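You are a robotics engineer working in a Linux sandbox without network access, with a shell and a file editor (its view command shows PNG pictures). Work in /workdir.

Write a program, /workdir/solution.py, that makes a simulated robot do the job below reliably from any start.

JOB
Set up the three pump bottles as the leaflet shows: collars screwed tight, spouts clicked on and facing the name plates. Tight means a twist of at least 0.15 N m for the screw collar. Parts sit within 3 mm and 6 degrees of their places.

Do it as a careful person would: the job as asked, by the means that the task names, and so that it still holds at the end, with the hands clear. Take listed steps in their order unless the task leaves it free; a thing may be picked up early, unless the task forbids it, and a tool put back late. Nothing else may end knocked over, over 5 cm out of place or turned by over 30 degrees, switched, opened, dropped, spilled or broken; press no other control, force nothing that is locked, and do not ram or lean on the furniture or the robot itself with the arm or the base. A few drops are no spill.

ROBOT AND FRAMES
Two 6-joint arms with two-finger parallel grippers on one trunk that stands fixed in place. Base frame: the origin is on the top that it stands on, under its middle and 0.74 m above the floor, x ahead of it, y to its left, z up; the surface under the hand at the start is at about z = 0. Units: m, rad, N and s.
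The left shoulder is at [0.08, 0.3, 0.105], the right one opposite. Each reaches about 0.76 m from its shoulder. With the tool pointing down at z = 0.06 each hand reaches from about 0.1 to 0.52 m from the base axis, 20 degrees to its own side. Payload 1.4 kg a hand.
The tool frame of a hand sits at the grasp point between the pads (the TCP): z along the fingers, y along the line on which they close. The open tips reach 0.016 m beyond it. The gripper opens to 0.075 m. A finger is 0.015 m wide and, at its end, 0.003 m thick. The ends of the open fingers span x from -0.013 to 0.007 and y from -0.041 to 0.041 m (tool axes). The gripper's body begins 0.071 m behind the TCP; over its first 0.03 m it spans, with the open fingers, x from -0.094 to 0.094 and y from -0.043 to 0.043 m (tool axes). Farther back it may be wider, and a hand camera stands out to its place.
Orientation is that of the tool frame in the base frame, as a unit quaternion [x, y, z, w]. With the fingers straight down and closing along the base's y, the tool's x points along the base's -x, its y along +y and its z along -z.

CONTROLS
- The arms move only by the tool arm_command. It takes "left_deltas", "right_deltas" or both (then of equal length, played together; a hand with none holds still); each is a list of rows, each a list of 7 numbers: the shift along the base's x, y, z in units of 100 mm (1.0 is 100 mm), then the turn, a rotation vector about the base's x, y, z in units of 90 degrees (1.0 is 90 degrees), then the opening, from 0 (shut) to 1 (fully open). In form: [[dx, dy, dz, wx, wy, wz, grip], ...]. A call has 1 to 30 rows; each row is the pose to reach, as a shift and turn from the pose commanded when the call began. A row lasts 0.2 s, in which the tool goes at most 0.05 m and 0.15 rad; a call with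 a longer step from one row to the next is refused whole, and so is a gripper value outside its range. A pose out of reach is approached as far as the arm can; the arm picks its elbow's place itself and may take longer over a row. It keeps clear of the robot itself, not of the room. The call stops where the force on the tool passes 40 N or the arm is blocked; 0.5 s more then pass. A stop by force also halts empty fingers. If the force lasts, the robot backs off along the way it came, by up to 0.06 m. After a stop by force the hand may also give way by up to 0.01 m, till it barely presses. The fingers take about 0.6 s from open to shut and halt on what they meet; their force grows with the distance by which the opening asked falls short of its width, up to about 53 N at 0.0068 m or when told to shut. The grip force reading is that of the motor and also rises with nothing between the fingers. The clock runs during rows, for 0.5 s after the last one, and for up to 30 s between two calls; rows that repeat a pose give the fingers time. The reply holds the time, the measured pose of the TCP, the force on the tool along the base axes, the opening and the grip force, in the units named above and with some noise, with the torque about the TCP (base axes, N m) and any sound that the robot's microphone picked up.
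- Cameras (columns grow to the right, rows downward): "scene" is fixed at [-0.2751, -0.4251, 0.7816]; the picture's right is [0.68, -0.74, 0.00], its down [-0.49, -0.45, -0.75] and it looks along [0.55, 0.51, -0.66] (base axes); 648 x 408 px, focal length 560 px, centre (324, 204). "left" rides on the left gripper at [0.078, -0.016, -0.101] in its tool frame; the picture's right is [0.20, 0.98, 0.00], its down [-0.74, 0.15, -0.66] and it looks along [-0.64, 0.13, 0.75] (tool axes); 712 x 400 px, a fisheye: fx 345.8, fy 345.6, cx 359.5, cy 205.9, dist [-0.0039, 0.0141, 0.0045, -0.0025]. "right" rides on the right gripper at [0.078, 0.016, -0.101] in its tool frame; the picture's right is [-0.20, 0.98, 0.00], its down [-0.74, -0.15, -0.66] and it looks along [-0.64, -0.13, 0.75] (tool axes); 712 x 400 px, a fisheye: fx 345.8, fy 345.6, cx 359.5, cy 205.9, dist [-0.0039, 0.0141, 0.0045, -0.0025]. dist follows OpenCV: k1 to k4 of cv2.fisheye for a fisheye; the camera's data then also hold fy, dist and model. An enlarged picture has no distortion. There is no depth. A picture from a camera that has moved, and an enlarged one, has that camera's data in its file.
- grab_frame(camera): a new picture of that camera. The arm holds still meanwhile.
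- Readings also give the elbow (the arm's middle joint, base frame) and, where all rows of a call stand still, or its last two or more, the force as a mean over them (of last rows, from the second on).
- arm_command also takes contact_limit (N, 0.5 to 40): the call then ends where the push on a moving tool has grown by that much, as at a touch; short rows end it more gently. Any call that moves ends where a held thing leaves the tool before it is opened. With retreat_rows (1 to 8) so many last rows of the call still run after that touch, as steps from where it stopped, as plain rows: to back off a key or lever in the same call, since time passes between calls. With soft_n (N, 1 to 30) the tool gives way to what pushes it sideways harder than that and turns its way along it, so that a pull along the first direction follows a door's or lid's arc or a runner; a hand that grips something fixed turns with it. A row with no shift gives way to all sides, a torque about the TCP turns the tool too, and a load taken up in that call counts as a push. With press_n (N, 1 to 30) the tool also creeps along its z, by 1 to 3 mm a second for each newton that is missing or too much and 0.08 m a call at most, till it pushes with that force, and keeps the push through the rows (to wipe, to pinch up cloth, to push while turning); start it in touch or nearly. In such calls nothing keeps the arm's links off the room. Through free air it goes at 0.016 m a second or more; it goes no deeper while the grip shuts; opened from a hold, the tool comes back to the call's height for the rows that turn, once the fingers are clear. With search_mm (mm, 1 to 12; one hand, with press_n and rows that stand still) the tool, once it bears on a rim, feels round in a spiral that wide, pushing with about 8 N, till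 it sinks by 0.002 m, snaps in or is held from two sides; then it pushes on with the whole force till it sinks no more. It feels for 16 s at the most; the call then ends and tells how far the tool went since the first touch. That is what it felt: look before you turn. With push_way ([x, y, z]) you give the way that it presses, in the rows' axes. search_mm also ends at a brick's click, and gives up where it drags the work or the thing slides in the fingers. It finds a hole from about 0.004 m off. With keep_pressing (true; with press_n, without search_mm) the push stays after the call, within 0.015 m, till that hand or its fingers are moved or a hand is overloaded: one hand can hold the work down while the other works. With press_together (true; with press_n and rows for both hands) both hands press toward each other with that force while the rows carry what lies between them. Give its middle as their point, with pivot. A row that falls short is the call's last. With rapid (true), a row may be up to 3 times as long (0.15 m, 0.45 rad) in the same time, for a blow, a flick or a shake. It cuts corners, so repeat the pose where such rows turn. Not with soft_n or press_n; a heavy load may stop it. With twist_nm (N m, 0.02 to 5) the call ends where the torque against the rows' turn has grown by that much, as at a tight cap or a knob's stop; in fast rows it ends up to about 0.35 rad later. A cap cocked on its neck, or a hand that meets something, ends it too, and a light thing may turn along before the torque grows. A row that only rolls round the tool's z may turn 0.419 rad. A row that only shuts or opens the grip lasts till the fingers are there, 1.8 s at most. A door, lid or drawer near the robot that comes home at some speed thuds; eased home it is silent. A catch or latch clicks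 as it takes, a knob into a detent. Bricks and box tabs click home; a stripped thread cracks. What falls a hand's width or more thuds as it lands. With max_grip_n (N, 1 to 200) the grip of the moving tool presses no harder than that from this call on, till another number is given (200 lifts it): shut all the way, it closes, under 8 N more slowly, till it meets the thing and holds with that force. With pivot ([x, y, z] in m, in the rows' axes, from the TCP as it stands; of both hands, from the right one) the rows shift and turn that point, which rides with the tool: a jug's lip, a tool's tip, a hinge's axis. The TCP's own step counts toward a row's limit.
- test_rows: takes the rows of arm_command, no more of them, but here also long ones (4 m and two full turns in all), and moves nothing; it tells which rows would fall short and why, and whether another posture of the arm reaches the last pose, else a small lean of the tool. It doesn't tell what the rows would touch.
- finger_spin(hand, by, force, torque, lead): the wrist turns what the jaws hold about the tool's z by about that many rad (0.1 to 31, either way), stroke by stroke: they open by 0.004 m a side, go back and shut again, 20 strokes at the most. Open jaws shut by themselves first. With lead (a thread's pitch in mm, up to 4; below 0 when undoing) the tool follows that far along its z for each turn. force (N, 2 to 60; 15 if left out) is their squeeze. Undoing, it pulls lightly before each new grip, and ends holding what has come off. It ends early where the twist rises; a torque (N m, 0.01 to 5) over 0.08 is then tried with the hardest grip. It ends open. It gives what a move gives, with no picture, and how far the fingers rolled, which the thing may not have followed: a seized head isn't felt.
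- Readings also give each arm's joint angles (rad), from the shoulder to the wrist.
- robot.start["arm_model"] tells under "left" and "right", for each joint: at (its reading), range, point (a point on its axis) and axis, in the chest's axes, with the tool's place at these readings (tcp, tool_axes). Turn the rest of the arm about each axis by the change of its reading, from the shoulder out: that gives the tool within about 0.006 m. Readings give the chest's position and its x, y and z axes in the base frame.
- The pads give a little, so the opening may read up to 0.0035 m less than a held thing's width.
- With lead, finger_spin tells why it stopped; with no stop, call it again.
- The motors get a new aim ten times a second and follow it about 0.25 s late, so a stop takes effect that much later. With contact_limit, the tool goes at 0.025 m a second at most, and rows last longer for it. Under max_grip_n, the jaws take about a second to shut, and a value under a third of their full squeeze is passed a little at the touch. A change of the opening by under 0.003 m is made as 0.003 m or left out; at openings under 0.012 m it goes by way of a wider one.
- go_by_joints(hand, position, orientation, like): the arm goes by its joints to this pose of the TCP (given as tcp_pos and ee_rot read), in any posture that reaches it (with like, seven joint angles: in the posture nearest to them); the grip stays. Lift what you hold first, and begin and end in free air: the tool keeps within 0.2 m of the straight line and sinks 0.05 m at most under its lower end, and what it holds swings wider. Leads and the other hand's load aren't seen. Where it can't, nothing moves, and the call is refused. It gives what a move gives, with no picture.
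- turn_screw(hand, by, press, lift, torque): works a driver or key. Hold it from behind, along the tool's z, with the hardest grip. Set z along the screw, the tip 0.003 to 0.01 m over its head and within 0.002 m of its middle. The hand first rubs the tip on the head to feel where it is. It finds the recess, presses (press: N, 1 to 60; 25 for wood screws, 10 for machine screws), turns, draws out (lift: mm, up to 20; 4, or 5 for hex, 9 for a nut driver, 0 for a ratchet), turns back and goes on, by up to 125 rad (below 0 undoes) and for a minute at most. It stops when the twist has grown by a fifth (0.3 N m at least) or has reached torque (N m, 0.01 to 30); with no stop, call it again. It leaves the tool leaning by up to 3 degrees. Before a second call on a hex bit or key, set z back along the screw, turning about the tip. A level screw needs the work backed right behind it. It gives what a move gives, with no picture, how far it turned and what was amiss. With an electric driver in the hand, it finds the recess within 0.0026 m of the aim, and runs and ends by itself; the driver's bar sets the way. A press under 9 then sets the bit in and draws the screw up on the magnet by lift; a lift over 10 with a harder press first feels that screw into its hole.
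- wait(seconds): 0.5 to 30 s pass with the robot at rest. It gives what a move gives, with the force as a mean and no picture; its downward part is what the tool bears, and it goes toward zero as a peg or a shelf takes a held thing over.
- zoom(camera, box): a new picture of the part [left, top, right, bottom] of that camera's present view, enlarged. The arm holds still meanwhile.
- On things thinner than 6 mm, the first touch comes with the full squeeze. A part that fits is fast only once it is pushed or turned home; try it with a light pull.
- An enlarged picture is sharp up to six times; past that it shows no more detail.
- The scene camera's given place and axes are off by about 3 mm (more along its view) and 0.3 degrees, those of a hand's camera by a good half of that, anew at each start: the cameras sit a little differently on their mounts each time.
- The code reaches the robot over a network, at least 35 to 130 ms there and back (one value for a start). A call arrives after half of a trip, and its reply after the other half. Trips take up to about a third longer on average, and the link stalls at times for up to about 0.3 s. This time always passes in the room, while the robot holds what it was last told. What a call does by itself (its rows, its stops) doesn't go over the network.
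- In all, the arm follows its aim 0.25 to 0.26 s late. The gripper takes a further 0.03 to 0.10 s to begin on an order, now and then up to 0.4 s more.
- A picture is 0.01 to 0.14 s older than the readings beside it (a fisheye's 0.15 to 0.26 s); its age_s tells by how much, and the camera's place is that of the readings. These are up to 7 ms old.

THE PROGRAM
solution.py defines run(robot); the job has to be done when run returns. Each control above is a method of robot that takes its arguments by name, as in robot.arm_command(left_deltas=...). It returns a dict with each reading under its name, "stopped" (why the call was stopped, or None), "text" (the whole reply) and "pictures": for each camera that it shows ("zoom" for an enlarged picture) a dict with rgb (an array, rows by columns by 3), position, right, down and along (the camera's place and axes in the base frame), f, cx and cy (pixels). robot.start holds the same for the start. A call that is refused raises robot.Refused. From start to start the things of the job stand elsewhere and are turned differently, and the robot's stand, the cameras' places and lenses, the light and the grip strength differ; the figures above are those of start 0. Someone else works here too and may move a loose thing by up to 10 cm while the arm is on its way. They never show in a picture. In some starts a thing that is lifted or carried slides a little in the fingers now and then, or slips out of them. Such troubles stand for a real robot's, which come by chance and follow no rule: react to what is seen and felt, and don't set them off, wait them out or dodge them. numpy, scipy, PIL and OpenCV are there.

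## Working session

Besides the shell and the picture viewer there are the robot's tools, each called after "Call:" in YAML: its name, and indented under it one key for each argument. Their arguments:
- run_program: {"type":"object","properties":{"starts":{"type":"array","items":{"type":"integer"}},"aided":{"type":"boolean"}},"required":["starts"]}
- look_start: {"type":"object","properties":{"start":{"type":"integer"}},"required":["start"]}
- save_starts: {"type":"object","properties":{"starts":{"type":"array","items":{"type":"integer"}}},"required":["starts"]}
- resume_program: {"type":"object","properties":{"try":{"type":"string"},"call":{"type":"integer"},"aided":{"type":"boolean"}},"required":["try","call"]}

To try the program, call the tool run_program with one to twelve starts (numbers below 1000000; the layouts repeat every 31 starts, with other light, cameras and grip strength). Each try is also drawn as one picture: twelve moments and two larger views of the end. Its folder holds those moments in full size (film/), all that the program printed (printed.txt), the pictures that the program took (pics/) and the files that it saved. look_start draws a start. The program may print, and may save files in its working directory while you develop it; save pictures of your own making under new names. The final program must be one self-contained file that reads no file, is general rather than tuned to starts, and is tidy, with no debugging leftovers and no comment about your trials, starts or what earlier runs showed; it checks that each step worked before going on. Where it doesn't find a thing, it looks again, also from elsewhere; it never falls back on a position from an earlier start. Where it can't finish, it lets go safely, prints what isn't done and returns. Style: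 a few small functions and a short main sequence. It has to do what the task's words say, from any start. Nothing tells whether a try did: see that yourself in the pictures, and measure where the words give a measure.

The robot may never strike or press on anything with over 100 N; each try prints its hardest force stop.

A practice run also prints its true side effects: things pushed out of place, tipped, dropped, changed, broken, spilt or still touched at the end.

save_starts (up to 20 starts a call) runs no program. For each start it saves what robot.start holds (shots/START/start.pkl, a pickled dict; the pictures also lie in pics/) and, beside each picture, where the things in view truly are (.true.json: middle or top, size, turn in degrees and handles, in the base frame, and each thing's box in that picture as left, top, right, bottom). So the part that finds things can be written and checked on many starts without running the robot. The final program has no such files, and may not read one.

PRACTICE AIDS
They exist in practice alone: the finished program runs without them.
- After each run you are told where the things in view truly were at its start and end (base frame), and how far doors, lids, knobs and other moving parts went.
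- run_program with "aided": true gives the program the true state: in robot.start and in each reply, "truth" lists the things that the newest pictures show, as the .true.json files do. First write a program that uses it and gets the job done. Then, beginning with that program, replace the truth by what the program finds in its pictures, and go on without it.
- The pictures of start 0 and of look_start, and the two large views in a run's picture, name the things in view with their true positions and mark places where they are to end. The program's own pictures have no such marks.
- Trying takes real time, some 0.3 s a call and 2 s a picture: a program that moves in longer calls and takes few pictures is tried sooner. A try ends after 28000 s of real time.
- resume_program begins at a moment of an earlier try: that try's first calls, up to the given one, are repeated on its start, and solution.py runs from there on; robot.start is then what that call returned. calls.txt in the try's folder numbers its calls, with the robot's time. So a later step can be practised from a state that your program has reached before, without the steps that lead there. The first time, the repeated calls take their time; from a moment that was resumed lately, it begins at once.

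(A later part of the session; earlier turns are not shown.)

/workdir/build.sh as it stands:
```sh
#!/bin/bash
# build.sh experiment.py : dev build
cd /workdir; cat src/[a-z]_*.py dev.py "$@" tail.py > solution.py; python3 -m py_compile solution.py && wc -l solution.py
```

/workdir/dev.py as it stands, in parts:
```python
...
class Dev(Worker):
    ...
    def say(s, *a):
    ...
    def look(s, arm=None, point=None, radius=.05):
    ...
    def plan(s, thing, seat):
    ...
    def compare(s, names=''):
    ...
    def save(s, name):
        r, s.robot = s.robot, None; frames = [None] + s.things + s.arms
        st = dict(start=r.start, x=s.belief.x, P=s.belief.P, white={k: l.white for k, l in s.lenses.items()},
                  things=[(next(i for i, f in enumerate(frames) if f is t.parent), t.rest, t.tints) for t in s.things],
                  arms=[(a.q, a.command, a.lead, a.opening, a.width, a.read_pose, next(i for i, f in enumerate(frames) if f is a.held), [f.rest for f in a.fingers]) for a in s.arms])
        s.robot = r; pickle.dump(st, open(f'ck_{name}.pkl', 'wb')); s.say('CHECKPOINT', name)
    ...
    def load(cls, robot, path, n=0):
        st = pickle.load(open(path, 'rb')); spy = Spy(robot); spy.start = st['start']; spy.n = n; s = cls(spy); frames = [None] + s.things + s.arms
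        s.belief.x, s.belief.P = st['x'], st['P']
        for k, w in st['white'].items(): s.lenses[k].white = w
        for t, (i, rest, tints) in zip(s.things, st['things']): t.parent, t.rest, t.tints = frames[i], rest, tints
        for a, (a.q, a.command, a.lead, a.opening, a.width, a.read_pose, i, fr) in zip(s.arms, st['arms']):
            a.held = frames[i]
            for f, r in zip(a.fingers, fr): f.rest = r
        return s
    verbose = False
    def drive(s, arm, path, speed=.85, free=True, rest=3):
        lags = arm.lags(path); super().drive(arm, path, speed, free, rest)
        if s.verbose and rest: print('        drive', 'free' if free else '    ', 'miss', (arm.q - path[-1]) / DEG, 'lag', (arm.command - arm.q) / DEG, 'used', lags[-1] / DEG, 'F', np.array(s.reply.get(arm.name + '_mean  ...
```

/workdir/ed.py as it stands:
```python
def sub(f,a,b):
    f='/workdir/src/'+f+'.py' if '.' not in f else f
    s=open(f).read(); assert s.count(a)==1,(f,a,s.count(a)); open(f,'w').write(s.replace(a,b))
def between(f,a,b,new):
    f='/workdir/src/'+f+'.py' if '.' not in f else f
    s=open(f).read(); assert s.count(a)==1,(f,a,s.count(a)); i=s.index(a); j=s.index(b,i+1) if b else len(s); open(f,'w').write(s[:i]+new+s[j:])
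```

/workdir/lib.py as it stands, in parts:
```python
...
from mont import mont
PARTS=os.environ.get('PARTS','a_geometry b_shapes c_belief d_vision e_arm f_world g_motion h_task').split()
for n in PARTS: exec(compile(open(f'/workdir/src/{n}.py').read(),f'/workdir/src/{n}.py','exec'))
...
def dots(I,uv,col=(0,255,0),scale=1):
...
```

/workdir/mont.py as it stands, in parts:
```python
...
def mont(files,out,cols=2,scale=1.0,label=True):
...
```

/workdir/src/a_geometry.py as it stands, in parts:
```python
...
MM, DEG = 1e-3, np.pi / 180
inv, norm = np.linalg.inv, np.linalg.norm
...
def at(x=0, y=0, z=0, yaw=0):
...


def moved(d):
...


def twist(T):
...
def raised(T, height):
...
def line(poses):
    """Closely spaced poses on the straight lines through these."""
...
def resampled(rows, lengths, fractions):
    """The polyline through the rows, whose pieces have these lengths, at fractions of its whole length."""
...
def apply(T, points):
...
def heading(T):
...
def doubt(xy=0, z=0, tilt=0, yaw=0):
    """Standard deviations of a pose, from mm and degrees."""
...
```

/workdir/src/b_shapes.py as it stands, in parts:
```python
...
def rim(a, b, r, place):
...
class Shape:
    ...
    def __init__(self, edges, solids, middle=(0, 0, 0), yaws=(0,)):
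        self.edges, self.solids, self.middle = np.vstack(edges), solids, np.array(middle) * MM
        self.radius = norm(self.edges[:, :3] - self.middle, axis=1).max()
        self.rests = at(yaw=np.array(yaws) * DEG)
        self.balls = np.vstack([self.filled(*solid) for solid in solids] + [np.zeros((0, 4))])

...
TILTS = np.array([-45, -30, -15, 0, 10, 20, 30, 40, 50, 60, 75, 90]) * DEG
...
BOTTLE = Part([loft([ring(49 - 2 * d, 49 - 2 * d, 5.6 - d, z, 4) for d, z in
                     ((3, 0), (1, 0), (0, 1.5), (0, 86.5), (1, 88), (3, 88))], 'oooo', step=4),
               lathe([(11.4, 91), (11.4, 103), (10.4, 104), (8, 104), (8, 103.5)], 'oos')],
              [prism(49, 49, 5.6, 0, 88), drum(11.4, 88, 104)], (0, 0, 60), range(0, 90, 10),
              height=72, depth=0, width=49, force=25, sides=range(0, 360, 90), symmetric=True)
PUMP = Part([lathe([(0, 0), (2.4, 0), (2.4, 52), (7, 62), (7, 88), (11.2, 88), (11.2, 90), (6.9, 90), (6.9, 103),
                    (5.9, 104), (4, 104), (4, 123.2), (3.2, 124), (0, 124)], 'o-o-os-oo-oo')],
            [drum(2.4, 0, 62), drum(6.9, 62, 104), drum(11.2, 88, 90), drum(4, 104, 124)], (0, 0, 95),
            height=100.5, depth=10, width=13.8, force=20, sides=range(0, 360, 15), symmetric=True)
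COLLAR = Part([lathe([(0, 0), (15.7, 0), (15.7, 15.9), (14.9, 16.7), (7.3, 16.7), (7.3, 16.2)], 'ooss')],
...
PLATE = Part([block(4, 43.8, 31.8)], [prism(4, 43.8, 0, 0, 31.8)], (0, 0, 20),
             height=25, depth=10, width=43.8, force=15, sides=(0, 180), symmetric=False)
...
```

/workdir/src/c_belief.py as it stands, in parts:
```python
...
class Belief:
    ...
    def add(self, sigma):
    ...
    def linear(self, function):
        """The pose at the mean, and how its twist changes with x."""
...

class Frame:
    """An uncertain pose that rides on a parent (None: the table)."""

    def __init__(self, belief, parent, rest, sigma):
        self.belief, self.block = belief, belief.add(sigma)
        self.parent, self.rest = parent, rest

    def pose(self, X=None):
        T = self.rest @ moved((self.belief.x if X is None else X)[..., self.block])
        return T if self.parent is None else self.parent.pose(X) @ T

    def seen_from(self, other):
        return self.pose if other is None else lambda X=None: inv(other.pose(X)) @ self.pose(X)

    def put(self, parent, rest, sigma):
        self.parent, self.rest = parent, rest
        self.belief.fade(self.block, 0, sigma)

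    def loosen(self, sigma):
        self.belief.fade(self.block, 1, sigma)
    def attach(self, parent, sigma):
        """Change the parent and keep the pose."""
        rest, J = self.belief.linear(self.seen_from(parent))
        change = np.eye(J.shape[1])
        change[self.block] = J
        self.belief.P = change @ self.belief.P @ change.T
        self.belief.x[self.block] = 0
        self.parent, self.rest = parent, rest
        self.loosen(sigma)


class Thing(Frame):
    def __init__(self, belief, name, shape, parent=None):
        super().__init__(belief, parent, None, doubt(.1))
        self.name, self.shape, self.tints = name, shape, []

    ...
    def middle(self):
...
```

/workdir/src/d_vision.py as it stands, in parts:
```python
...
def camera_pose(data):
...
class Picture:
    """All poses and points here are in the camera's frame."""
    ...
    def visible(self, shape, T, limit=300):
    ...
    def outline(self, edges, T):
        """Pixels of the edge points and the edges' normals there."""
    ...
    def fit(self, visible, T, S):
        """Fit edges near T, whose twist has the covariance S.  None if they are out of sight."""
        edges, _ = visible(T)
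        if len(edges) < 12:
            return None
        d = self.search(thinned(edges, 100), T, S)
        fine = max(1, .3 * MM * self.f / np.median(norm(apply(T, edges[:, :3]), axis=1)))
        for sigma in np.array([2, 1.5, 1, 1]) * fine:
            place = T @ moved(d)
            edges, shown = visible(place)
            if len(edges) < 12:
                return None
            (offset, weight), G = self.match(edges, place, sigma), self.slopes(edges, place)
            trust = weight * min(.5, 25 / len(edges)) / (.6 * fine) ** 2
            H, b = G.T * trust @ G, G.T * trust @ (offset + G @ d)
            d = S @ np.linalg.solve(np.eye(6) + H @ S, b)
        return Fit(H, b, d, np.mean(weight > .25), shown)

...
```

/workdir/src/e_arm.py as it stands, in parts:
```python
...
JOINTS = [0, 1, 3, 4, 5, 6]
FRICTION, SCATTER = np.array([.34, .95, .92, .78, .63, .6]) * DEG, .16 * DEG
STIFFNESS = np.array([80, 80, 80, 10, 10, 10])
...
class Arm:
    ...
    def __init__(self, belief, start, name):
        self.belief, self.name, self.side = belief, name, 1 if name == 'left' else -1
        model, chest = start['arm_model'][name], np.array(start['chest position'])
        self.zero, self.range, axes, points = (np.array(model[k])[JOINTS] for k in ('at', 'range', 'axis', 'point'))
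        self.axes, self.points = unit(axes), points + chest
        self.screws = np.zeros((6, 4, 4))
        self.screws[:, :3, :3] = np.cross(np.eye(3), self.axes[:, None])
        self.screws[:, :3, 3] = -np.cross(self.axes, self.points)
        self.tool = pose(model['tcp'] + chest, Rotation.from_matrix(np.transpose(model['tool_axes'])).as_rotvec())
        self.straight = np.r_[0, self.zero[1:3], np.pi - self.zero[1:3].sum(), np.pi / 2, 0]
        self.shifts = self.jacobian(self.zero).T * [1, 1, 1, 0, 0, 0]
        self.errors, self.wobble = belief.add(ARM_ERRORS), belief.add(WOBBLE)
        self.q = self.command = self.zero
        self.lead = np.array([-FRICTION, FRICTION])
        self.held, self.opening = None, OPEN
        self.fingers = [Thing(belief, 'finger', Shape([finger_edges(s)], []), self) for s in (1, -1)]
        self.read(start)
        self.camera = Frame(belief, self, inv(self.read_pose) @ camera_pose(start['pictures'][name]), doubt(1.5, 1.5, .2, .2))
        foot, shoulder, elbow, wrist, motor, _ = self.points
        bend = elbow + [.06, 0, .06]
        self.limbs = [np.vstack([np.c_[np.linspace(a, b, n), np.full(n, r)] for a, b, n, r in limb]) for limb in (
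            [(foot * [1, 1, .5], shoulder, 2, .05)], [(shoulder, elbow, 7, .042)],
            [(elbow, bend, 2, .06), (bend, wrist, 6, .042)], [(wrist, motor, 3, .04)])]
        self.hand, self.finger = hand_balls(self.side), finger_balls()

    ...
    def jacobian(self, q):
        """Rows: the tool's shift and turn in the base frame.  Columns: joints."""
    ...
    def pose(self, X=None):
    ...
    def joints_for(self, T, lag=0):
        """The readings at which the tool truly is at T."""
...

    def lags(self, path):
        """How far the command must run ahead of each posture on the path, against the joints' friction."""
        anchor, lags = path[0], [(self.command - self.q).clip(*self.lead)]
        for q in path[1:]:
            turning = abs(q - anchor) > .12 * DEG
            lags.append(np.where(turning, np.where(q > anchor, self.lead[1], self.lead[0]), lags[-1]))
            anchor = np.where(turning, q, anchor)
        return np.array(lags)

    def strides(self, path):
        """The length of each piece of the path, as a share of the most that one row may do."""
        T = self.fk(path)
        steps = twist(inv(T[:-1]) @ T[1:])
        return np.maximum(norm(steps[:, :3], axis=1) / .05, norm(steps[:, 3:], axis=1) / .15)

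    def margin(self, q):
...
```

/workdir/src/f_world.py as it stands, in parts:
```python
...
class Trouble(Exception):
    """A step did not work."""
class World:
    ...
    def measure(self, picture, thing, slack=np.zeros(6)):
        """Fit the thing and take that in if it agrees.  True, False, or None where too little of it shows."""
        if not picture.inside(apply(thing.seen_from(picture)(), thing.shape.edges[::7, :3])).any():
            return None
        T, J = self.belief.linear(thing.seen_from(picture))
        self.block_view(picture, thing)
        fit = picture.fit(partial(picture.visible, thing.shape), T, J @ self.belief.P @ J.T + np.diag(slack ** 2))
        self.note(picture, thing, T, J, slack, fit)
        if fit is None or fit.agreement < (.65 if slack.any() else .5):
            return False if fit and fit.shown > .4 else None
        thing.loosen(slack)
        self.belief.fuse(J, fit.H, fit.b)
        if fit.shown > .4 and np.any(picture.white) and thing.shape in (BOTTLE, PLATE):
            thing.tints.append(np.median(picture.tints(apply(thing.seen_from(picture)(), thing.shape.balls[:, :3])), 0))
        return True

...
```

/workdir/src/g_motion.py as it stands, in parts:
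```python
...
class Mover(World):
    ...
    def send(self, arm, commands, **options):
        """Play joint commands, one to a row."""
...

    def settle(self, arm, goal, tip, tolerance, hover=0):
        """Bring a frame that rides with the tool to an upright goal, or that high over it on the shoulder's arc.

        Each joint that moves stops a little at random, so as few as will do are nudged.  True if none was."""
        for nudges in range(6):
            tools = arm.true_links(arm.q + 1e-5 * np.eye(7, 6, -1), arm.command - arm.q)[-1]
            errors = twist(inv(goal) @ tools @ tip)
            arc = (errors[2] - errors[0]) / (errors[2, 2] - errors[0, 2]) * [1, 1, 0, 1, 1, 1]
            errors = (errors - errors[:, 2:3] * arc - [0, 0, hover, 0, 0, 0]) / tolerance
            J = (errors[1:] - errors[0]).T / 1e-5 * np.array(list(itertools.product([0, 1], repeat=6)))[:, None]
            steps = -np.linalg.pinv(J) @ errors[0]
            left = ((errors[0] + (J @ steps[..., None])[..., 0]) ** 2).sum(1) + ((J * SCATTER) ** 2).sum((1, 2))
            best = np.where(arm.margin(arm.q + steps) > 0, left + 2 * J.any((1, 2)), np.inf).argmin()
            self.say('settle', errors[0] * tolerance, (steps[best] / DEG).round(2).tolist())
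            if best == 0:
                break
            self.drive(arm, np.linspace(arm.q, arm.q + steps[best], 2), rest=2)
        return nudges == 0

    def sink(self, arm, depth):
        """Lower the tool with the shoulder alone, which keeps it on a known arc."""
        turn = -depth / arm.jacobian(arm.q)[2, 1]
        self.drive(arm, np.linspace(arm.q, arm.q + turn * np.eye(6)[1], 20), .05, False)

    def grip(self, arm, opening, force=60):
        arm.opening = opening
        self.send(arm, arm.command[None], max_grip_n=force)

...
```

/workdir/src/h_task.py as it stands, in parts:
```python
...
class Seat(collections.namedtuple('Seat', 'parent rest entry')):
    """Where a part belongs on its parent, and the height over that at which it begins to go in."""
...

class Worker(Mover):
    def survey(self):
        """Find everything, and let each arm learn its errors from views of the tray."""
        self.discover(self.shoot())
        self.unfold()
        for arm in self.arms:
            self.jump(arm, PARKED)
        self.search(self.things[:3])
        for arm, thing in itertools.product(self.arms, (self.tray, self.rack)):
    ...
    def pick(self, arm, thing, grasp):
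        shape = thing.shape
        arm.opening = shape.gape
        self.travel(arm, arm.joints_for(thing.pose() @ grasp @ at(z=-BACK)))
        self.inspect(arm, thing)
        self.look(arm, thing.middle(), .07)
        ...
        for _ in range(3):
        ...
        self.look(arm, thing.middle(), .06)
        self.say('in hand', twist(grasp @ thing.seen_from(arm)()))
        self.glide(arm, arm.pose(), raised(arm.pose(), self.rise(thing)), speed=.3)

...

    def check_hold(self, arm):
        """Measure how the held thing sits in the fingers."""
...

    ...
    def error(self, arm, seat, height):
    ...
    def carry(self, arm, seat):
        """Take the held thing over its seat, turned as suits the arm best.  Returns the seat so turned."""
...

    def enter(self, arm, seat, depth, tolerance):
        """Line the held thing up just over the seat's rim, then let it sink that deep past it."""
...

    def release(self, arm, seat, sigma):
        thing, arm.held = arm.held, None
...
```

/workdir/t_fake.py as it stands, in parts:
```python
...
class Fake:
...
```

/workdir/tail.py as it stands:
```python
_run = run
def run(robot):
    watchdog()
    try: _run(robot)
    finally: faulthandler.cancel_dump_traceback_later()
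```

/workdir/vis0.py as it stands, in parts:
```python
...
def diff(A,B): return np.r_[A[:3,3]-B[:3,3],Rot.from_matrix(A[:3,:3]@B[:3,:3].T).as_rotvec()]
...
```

```bash
cd /workdir && cat > t_fr2.py <<'EOF'
from lib import *
for run in '008_start38','008_start43','009_start13':
    c=pickle.load(open(f'runs/{run}/cal.pkl','rb'))
    for arm in 'left','right':
        D=[d for d in c['D'] if d['arm']==arm]; q=np.array([d['q'] for d in D]); L=np.array([d['command']-d['q'] for d in D])/DEG
        small=np.r_[False,abs(np.diff(q,axis=0)).max(1)<.05]
        f=lambda L:np.array([[np.median(L[L[:,j]>0,j]),np.median(L[L[:,j]<0,j])] for j in range(6)]).T
        print(run,arm,'slow',*f(L[small]),'fast',*f(L[~small]),'sd',abs(L[~small]).std(0))
EOF
python3 t_fr2.py 2>/dev/null; python3 -c "
import pickle,numpy as np
np.set_printoptions(precision=2,suppress=True,linewidth=170)
for r in '014_start7','014_start2':
  for n in 'survey','bottles','pumps':
    print(r,n,[np.degrees(a[2]).ravel() for a in pickle.load(open(f'/workdir/runs/{r}/ck_{n}.pkl','rb'))['arms']])"
```

```text
008_start38 left slow [0.54 0.78 0.87 0.64 0.79 0.92] [-0.28 -1.11 -0.92 -0.91 -0.72 -0.76] fast [0.37 0.87 0.94 0.74 0.9  1.56] [-0.38 -0.84 -0.99 -0.95 -0.84 -1.25] sd [0.2  0.29 0.35 0.36 0.37 0.49]
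008_start38 right slow [0.27 0.89 0.95 0.43 0.8  0.6 ] [-0.28 -1.12 -0.94 -0.72 -0.67 -0.45] fast [0.4  0.89 0.79 0.73 0.92 1.28] [-0.33 -0.93 -1.18 -0.7  -0.84 -1.3 ] sd [0.23 0.31 0.43 0.36 0.33 0.5 ]
008_start43 left slow [0.38 0.75 0.89 0.84 0.65 0.61] [-0.43 -1.24 -1.21 -0.88 -0.88 -0.63] fast [0.52 0.85 0.84 1.07 1.04 0.96] [-0.47 -0.86 -1.06 -0.91 -1.19 -1.31] sd [0.18 0.26 0.35 0.41 0.35 0.44]
008_start43 right slow [0.42 0.65 0.83 0.86 0.78 0.71] [-0.46 -1.16 -1.13 -0.78 -0.92 -0.83] fast [0.4  0.93 0.8  0.81 0.99 1.32] [-0.38 -0.64 -1.18 -0.75 -0.91 -1.02] sd [0.27 0.32 0.39 0.43 0.39 0.6 ]
009_start13 left slow [0.38 0.66 0.87 0.69 0.63 0.7 ] [-0.32 -0.71 -1.15 -0.75 -0.57 -0.64] fast [0.35 0.83 0.8  0.57 0.57 0.72] [-0.32 -0.84 -1.22 -0.74 -0.74 -0.67] sd [0.11 0.23 0.31 0.23 0.2  0.14]
009_start13 right slow [0.16 0.69 0.72 0.58 0.62 0.55] [-0.22 -0.74 -0.88 -0.93 -0.51 -0.51] fast [0.34 0.78 0.83 0.57 0.51 0.5 ] [-0.31 -0.64 -1.08 -0.74 -0.54 -0.69] sd [0.13 0.25 0.23 0.2  0.17 0.2 ]
014_start7 survey [array([-0.31, -0.96, -0.83, -0.9 , -0.61, -0.62,  0.3 ,  0.82,  0.82,  0.63,  0.71,  0.73]), array([-0.28, -1.07, -0.63, -0.93, -0.51, -0.7 ,  0.45,  0.74,  0.98,  0.51,  0.68,  0.36])]
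014_start7 bottles [array([-0.31, -0.96, -0.83, -0.9 , -0.61, -0.62,  0.3 ,  0.82,  0.82,  0.63,  0.71,  0.73]), array([-0.52, -1.21, -1.33, -0.64, -0.59, -0.59,  0.19,  0.66,  0.61,  0.58,  0.7 ,  0.72])]
014_start7 pumps [array([-0.38, -1.49, -0.81, -1.14, -0.55, -0.64,  0.29,  0.81,  0.87,  0.81,  0.63,  0.77]), array([-0.36, -0.86, -1.29, -0.72, -0.58, -0.59,  0.28,  0.86,  0.69,  0.54,  0.71,  0.72])]
014_start2 survey [array([-0.55, -0.86, -1.21, -0.86, -0.77, -0.81,  0.22,  1.17,  0.75,  0.7 ,  0.56,  0.52]), array([-0.47, -0.78, -1.35, -0.71, -0.76, -0.66,  0.24,  1.06,  0.35,  0.9 ,  0.59,  0.55])]
014_start2 bottles [array([-0.55, -0.86, -1.21, -0.86, -0.77, -0.81,  0.22,  1.17,  0.75,  0.7 ,  0.56,  0.52]), array([-0.47, -1.47, -0.96, -1.39, -1.57, -0.47,  0.35,  0.78,  0.69,  0.04,  0.35,  0.49])]
014_start2 pumps [array([-0.39, -1.06, -2.11, -0.83, -0.7 , -0.59,  0.38,  1.47,  0.37,  1.34,  0.62,  0.64]), array([-0.62, -1.23, -1.18, -1.09, -1.56, -0.74,  0.26,  0.91,  0.3 ,  0.21,  0.37,  0.34])]
```

```bash
cd /workdir/runs/014_start7 && grep -E "^ (18[3-9]|19[0-8]) +look" printed.txt | cut -c1-150; python3 ../../mont.py /tmp/a.png 3 .8 o0185.jpg o0187.jpg o0196.jpg o0198.jpg o0212.jpg o0221.jpg
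```

```text
 183   look l z [0.1 0.1 0.3 0.  0.  0. ] fi100 fi98 ra100 pu94 co75 na93
 185   look l z [-0.  0.  0. -0. -0.  0.] fi91 fi95 ra100 pu84
 187   look l w [ 0.6  3.9  5.2 -0.3 -0.2  0.3] tr91? fi86 fi97 pu84
 188   look l z [ 0. -0. -0. -0. -0. -0.] fi77 fi91 pu80
 190   look l z [-0.6 -2.3  1.7 -0.5  0.  -0.2] fi91 fi97 bo86 pu78 sp58
 192   look l z [-0.1 -0.2  0.4 -0.1 -0.  -0. ] fi32! fi94 bo86 pu73 sp62
 196   look l z [-0.3 -0.3  0.3 -0.  -0.  -0. ] fi80 fi96 bo88 pu77 sp62
 198   look l z [-0.2  0.3  0.3  0.   0.   0. ] fi68 fi94 bo82 pu87 sp47!
```

View /tmp/a.png

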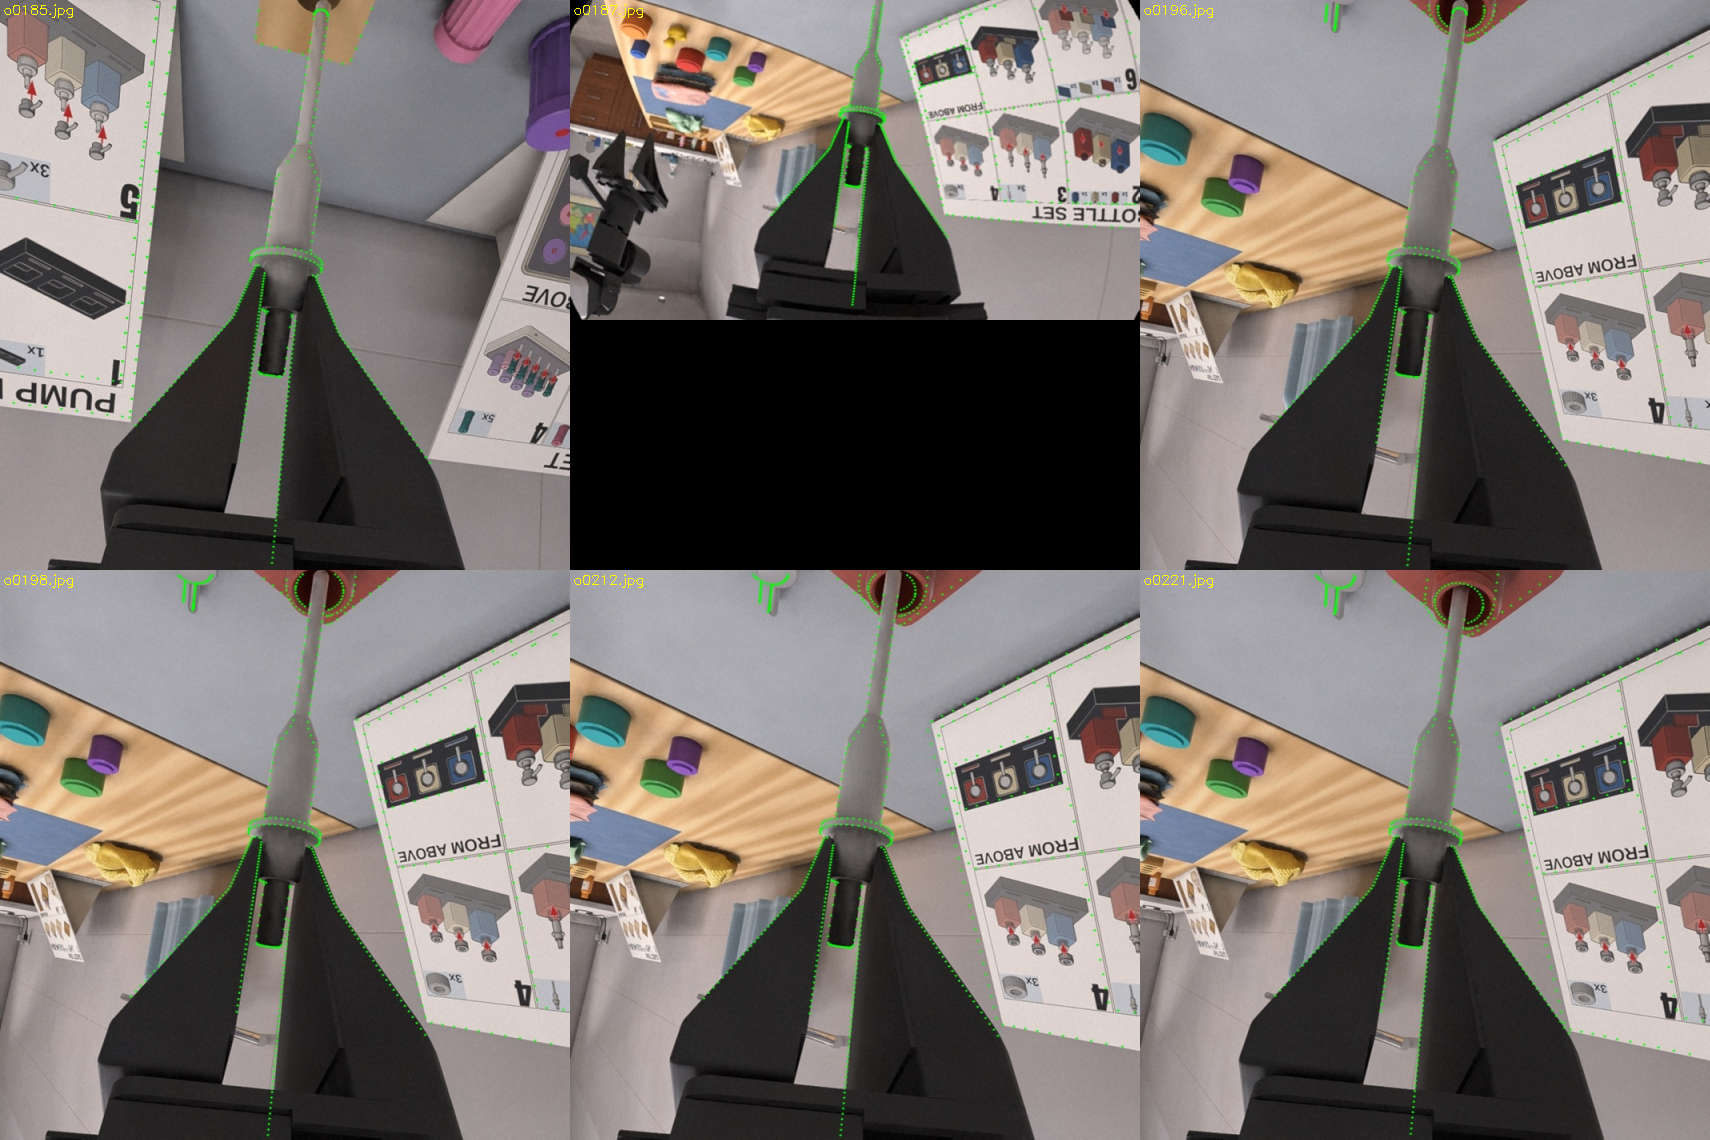

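```bash
cd /workdir && cat > t_hold.py <<'EOF'
from t_fake import *
from PIL import Image
U6=np.array([MM]*3+[DEG]*3)
def load(f):
    d=json.load(open(f)); d['rgb']=np.array(Image.open(f.replace('.json','.png')).convert('RGB')); return d
run='runs/014_start7'; st=pickle.load(open(run+'/ck_pumps.pkl','rb')); W=Worker(Fake(st['start'])); W.belief.x=st['x']; a=W.arms[0]
files=sorted(glob.glob(run+'/pics/*.json')); names=[os.path.basename(f) for f in files]; print(names[-24:])
def aimed(d):
    w=st['start']['pictures']['left']; ang=np.arctan2(1,1)
ims=[]
k=[i for i,n in enumerate(names) if n.endswith('left.json')][-2]   # wide picture at the carry pose, next one is a zoom at the same pose
aim=inv(camera_pose(load(files[k])))@camera_pose(load(files[k+1]))
cam=a.camera.seen_from(a)()@aim; d=load(files[k+1]); p=Picture(d)
for side in (0,):
  grasp=PUMP.grasps[list(TILTS).index(40*DEG),side]; C=PUMP.centre
  A=twist(C@moved(1e-6*np.eye(6))@inv(C)).T/1e-6
  for piv in (-6,-3,0,3,6):
    T=inv(cam)@inv(grasp)@C@pose(turn=(0,piv*DEG,0))@inv(C)
    S=A@np.diag((np.array([1.5,.5,1.5,.5,3,.01])*U6)**2)@A.T
    fit=p.fit(partial(p.visible,PUMP),T,S); T=T@moved(fit.twist)
    Sp=inv(A)@(S@inv(np.eye(6)+fit.H@S))@inv(A).T
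    print(piv,fit.agreement,twist(inv(C)@grasp@cam@T@C)/U6,'sd',np.sqrt(np.diag(Sp))/U6)
J=d['rgb'][...,::-1].copy(); dots(J,p.outline(p.visible(PUMP,T)[0],T)[0]); mont([J[:450,250:480],d['rgb'][:450,250:480,::-1]],'/tmp/a.png',2,1.8)
EOF
python3 t_hold.py
```

```text
['213_left.json', '215_zoom.json', '217_zoom.json', '220_left.json', '221_zoom.json', '223_zoom.json', '225_zoom.json', '229_zoom.json', '231_zoom.json', '234_zoom.json', '236_zoom.json', '238_zoom.json', '240_zoom.json', '242_zoom.json', '244_zoom.json', '247_zoom.json', '249_zoom.json', '252_zoom.json', '254_zoom.json', '256_zoom.json', '258_zoom.json', '261_zoom.json', '264_left.json', '265_scene.json']
-6 0.7591623036649214 [1.58 0.06 0.28 0.2  0.51 0.01] sd [0.43 0.1  0.13 0.11 0.43 0.01]
-3 0.7696335078534031 [1.37 0.03 0.29 0.07 1.46 0.  ] sd [0.43 0.1  0.12 0.1  0.41 0.01]
0 0.786096256684492 [ 1.09 -0.03  0.33 -0.05  2.47  0.  ] sd [0.42 0.1  0.11 0.1  0.39 0.01]
3 0.8314606741573034 [ 0.95 -0.05  0.36 -0.1   2.98  0.  ] sd [0.41 0.1  0.11 0.1  0.39 0.01]
6 0.8520710059171598 [ 0.47 -0.1   0.42 -0.27  4.18  0.01] sd [0.45 0.1  0.1  0.14 0.73 0.01]
```

View /tmp/a.png

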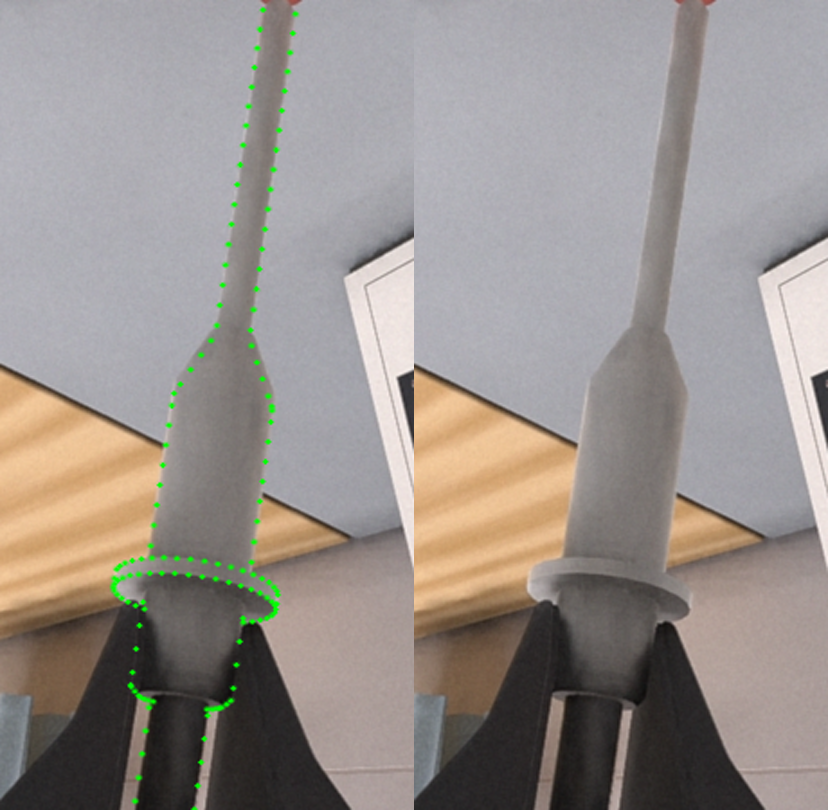

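```bash
cd /workdir && python3 - <<'EOF'
from ed import *
between('c_belief','class Frame','    def seen_from','''class Frame:
    """An uncertain pose that rides on a parent (None: the table).  Its errors turn about the pivot."""

    def __init__(self, belief, parent, rest, sigma, pivot=np.eye(4)):
        self.belief, self.block, self.pivot = belief, belief.add(sigma), pivot
        self.parent, self.rest = parent, rest

    def pose(self, X=None):
        T = self.rest @ self.pivot @ moved((self.belief.x if X is None else X)[..., self.block]) @ inv(self.pivot)
        return T if self.parent is None else self.parent.pose(X) @ T

''')
sub('c_belief','rest, J = self.belief.linear(self.seen_from(parent))','rest, J = self.belief.linear(lambda X: self.seen_from(parent)(X) @ self.pivot)')
sub('c_belief','''        self.parent, self.rest = parent, rest
        self.loosen(sigma)''','''        self.parent, self.rest = parent, rest @ inv(self.pivot)
        self.loosen(sigma)''')
sub('c_belief','super().__init__(belief, parent, None, doubt(.1))','super().__init__(belief, parent, None, doubt(.1), shape.centre)')
sub('b_shapes','''        self.rests = at(yaw=np.array(yaws) * DEG)''','''        self.rests, self.centre = at(yaw=np.array(yaws) * DEG), np.eye(4)''')
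sub('b_shapes','''(6.9, 90), (6.9, 103),
                    (5.9, 104), (4, 104), (4, 123.2), (3.2, 124), (0, 124)], 'o-o-os-oo-oo')''','''(6.9, 90), (6.9, 104),
                    (4, 104), (4, 123.2), (3.2, 124), (0, 124)], 'o-o-os-s-oo')''')
sub('f_world','''        fit = picture.fit(partial(picture.visible, thing.shape), T, J @ self.belief.P @ J.T + np.diag(slack ** 2))
''','''        extra = J[:, thing.block] * slack
        fit = picture.fit(partial(picture.visible, thing.shape), T, J @ self.belief.P @ J.T + extra @ extra.T)
''')
sub('d_vision','''        for sigma in np.array([2, 1.5, 1, 1]) * fine:
''','''        for sigma in np.r_[2, 1.5, np.ones(10)] * fine:
''')
sub('d_vision','''            d = S @ np.linalg.solve(np.eye(6) + H @ S, b)
''','''            d, last = S @ np.linalg.solve(np.eye(6) + H @ S, b), d
            if sigma == fine and (d - last) @ H @ (d - last) < .05:
                break
''')
EOF
sed -i 's/for piv in (-6,-3,0,3,6)/for piv in (-3,0,3,6,9)/' t_hold.py; python3 t_hold.py; python3 - <<'EOF'
from PIL import Image
Image.open('/workdir/runs/014_start7/pics/221_zoom.png').crop((290,290,430,490)).resize((700,1000),Image.BICUBIC).save('/tmp/b.png')
import subprocess; subprocess.run('cd /workdir; python3 mont.py /tmp/a.png 2 .7 /tmp/a.png /tmp/b.png',shell=True)
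EOF
```

```text
['213_left.json', '215_zoom.json', '217_zoom.json', '220_left.json', '221_zoom.json', '223_zoom.json', '225_zoom.json', '229_zoom.json', '231_zoom.json', '234_zoom.json', '236_zoom.json', '238_zoom.json', '240_zoom.json', '242_zoom.json', '244_zoom.json', '247_zoom.json', '249_zoom.json', '252_zoom.json', '254_zoom.json', '256_zoom.json', '258_zoom.json', '261_zoom.json', '264_left.json', '265_scene.json']
-3 0.7393364928909952 [ 1.15  0.    0.33 -0.05  2.34 -0.  ] sd [0.44 0.1  0.12 0.1  0.39 0.01]
0 0.7368421052631579 [ 1.13 -0.01  0.34 -0.06  2.5   0.  ] sd [0.44 0.1  0.12 0.1  0.4  0.01]
3 0.8020833333333334 [ 0.83 -0.07  0.41 -0.18  3.52  0.  ] sd [0.49 0.1  0.11 0.14 0.78 0.01]
6 0.8253968253968254 [ 0.43 -0.12  0.48 -0.3   4.52  0.02] sd [0.48 0.1  0.1  0.14 0.72 0.01]
9 0.8412698412698413 [ 0.05 -0.14  0.56 -0.39  5.26  0.03] sd [0.45 0.1  0.1  0.14 0.7  0.01]
```

View /tmp/a.png

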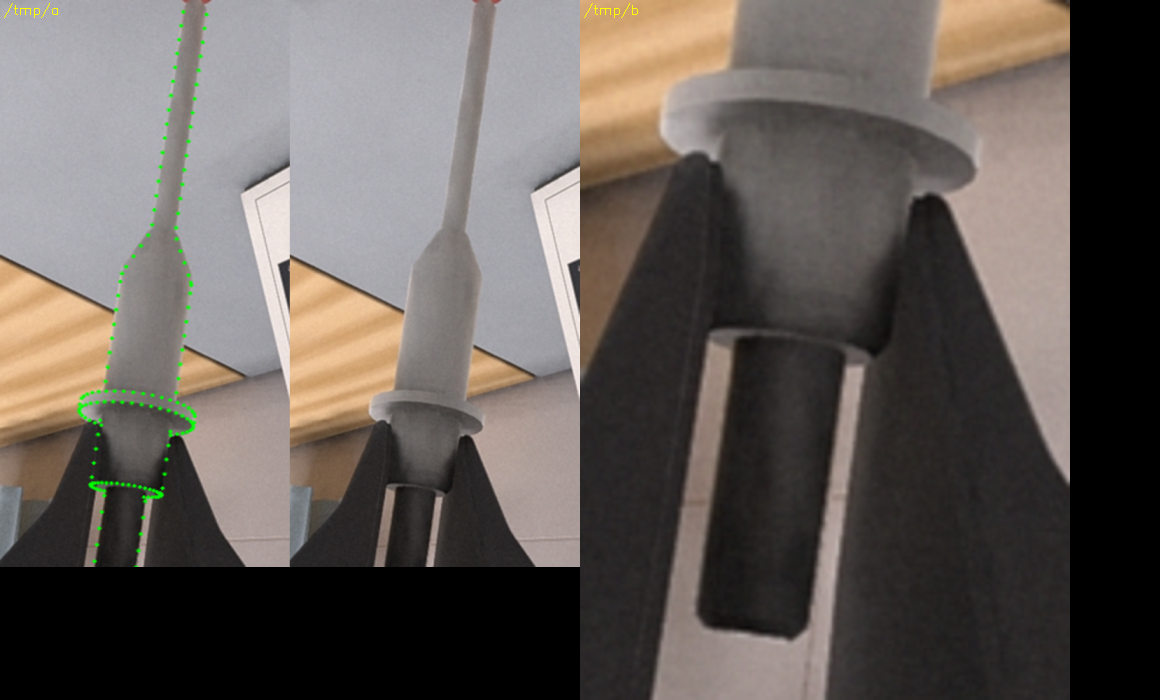

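```bash
cd /workdir && python3 - <<'EOF'
from ed import *
sub('e_arm','np.array([.34, .95, .92, .78, .63, .6]) * DEG','np.array([.34, .88, .95, .76, .64, .6]) * DEG')
sub('e_arm','''        self.lead = np.array([-FRICTION, FRICTION])
''','')
between('e_arm','    def lags','    def strides','''    def give(self, q, push=0):
        """How far the soft joints give way under their load, and when the tool pushes down that hard."""
        weight = 2 if self.held and self.held.shape is BOTTLE else .4
        return (weight - push) * self.jacobian(q)[..., 2, :] / STIFFNESS

    def lags(self, path):
        """How far the command must run ahead of each posture on the path, against the joints' friction."""
        anchor, lags = path[0], [(self.command - self.q - self.give(self.q)).clip(-FRICTION, FRICTION)]
        for q in path[1:]:
            turning = abs(q - anchor) > .12 * DEG
            lags.append(np.where(turning, np.sign(q - anchor) * FRICTION, lags[-1]))
            anchor = np.where(turning, q, anchor)
        return np.array(lags)

''')
between('g_motion','    def drive','    def settle','''    def drive(self, arm, path, speed=.85, push=0):
        """Make the readings follow a closely spaced path.

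        Pictures are older than their readings, so the last rows let the arm come to rest."""
        strides, commands = arm.strides(path), path + arm.lags(path) + arm.give(path, push)
        count = int(strides.sum() / speed) + 3
        pace = np.cumsum(np.minimum(np.arange(count) + 1, count - np.arange(count)).clip(0, 3))
        commands = np.vstack([arm.command, resampled(commands, strides, pace / pace[-1]).clip(*arm.range.T)])
        for _ in range(4):
            long = np.flatnonzero(arm.strides(commands) > .98)
            commands = np.insert(commands, long + 1, (commands[long] + commands[long + 1]) / 2, 0)
        self.send(arm, np.vstack([commands[1:]] + [commands[-1]] * 3))

    def glide(self, arm, *poses, speed=.4, push=0):
        """Bring the tool truly along straight lines through the poses, the first of which is near."""
        tools = line(poses)
        path = arm.joints_for(tools)
        if arm.margin(path).min() < 0:
            raise Trouble('out of reach')
        path = arm.joints_for(tools, arm.lags(np.vstack([np.linspace(arm.q, path[0], 8), path]))[8:])
        self.drive(arm, np.vstack([np.linspace(arm.q, path[0], 8), path]), speed, push)

    def nudge(self, arm, step, rows=3):
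        """Turn some joints a little, and leave the others stuck where they are."""
        way, give = np.sign(step), arm.give(arm.q)
        lag = way * (way * (arm.command - arm.q - give)).clip(FRICTION, 1.5 * FRICTION)
        goal = np.where(step, arm.q + step + lag + give, arm.command).clip(*arm.range.T)
        self.send(arm, arm.command + np.linspace(0, 1 + 2 / rows, rows + 3)[1:, None].clip(0, 1) * (goal - arm.command))

''')
sub('g_motion','self.drive(arm, np.linspace(arm.q, arm.q + steps[best], 2), rest=2)','self.nudge(arm, steps[best])')
sub('g_motion','steps = -np.linalg.pinv(J) @ errors[0]','steps = -np.linalg.pinv(J) @ errors[0] * J.any(1)')
sub('g_motion','best = np.where(arm.margin(arm.q + steps) > 0, left + 2 * J.any((1, 2)), np.inf).argmin()',
 'left += 2 * J.any((1, 2)) + (steps ** 2).sum(1) / (2 * DEG) ** 2\n            best = np.where(arm.margin(arm.q + steps) > 0, left, np.inf).argmin()')
between('g_motion','''        turn = -depth / arm''','    def grip','''        self.nudge(arm, -depth / arm.jacobian(arm.q)[2, 1] * np.eye(6)[1], 6)

''')
between('h_task','    def check_hold','    def aim','''    def check_hold(self, arm, jolt=doubt(.3, .3, 2, .5)):
        """Measure how the held thing sits in the fingers."""
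        thing = arm.held
        thing.loosen(jolt)
        picture = self.look(arm, thing.middle(), .07)
        if not picture.found[thing] and not self.measure(picture, thing, doubt(4, 4, 8, 5)):
            raise Trouble(f'the {thing.name} has slipped')
        self.say('in hand', twist(inv(thing.shape.centre) @ self.grasp @ thing.seen_from(arm)() @ thing.shape.centre))

''')
sub('h_task','''        self.say('in hand', twist(grasp @ thing.seen_from(arm)()))
''','''        self.grasp = grasp; self.say('in hand', twist(inv(thing.shape.centre) @ self.grasp @ thing.seen_from(arm)() @ thing.shape.centre))
''')
between('h_task','    def enter','    def release','''    def line_up(self, arm, seat, tolerance, offset=(0, 0)):
        """Hold the thing just over the seat's rim.  The offset is along the tool's tilt and across it."""
        self.glide(arm, arm.pose(), self.aim(arm, seat, seat.entry + .006), speed=.2)
        shift = pose(apply(at(yaw=heading(arm.pose())), np.array([[*offset, 0]]))[0])
        self.look(None, seat.pose(seat.entry)[:3, 3], .06)
        for _ in range(3):
            self.check_hold(arm, doubt(.05, .05, .2, .1))
            if self.settle(arm, shift @ seat.pose(seat.entry), arm.held.seen_from(arm)(), tolerance, .004):
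                break

    def enter(self, arm, seat, depth, play):
        """Let the held thing sink that deep past the seat's rim, trying all around if it is blocked."""
        for offset in np.array(TRIES) * play:
            self.line_up(arm, seat, doubt(play / MM / 3, 1.5, 1, 1 if arm.held.shape in (BOTTLE, PLATE) else 3), offset)
            for _ in range(2):
                if self.error(arm, seat, seat.entry - depth)[2] > depth / 3:
                    self.sink(arm, self.error(arm, seat, seat.entry - depth)[2])
            self.say('entered', self.error(arm, seat, seat.entry - depth))
            self.check_hold(arm)
            self.say('seen', self.error(arm, seat, seat.entry - depth))
            if self.error(arm, seat, seat.entry - depth)[2] < depth / 2:
                return
        raise Trouble(f'the {arm.held.name} does not go in')

''')
sub('h_task','''class Worker(Mover):''','''TRIES = (0, 0), (0, 0), (1, 0), (-1, 0), (0, 1), (0, -1), (2, 0), (-2, 0), (1, 1), (-1, -1), (1, -1), (-1, 1)


class Worker(Mover):''')
sub('b_shapes','height=100.5, depth=10, width=13.8, force=20','height=100.5, depth=10, width=13.8, force=40')
between('/workdir/dev.py','    verbose = False',None,'')
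sub('/workdir/dev.py','a.command, a.lead, a.opening, a.width, a.read_pose, next','a.command, None, a.opening, a.width, a.read_pose, next')
sub('/workdir/dev.py','a.command, a.lead, a.opening, a.width, a.read_pose, i','a.command, _, a.opening, a.width, a.read_pose, i')
sub('/workdir/dev.py',"        return s\n","        s.grasp = st.get('grasp', np.eye(4)); return s\n")
sub('/workdir/dev.py',"st = dict(start=r.start,","st = dict(grasp=getattr(s, 'grasp', None), start=r.start,")
EOF
cat >> dev.py <<'EOF'
    def felt(s, arm):
        r = s.reply; w = np.r_[r.get(arm.name + '_mean force', r[arm.name + '_ft_force']), r[arm.name + '_ft_torque']]
        return f"lag {(arm.command - arm.q) / DEG} F {w[:3].round()} T {w[3:]} width {arm.width / MM:.1f} grip {r[arm.name + '_gripper_force']}"
EOF
cat > x6.py <<'EOF'
def run(robot):
    w = Dev.load(robot, '/workdir/runs/014_start7/ck_pumps.pkl', 229)
    try:
        for t in w.pumps + w.bottles: t.loosen(doubt(.7, .1, .3, 0))
        p = w.pumps[2]; seat = Seat(p, at(z=.075), .049)
        c = min(w.collars, key=lambda c: w.plan(c, seat)[2])
        arm, grasp, cost = w.plan(c, seat)
        w.pick(arm, c, grasp); seat = w.carry(arm, seat)
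        w.enter(arm, seat._replace(entry=.034), .008, .003)
        w.line_up(arm, seat._replace(entry=.015), doubt(.4, 1, .7, 10))
        for k in range(3):
            w.sink(arm, .006); w.say('sunk', w.error(arm, seat, 0), w.felt(arm)); w.check_hold(arm); w.say('seen', w.error(arm, seat, 0))
        w.compare('collar'); w.save('collar_on')
        rest = raised(seat.rest, w.error(arm, seat, 0)[2])
        w.glide(arm, arm.pose(), arm.pose())
        w.release(arm, Seat(p, rest, 0), doubt(.5, 2, 2, 0)); w.look(arm, c.middle(), .05); w.say('sits', twist(inv(seat.pose()) @ c.pose())); w.compare('collar'); w.save('collar_free')
    except Exception:
        traceback.print_exc(file=sys.stdout)
EOF
./build.sh x6.py
```

```text
1238 solution.py
```

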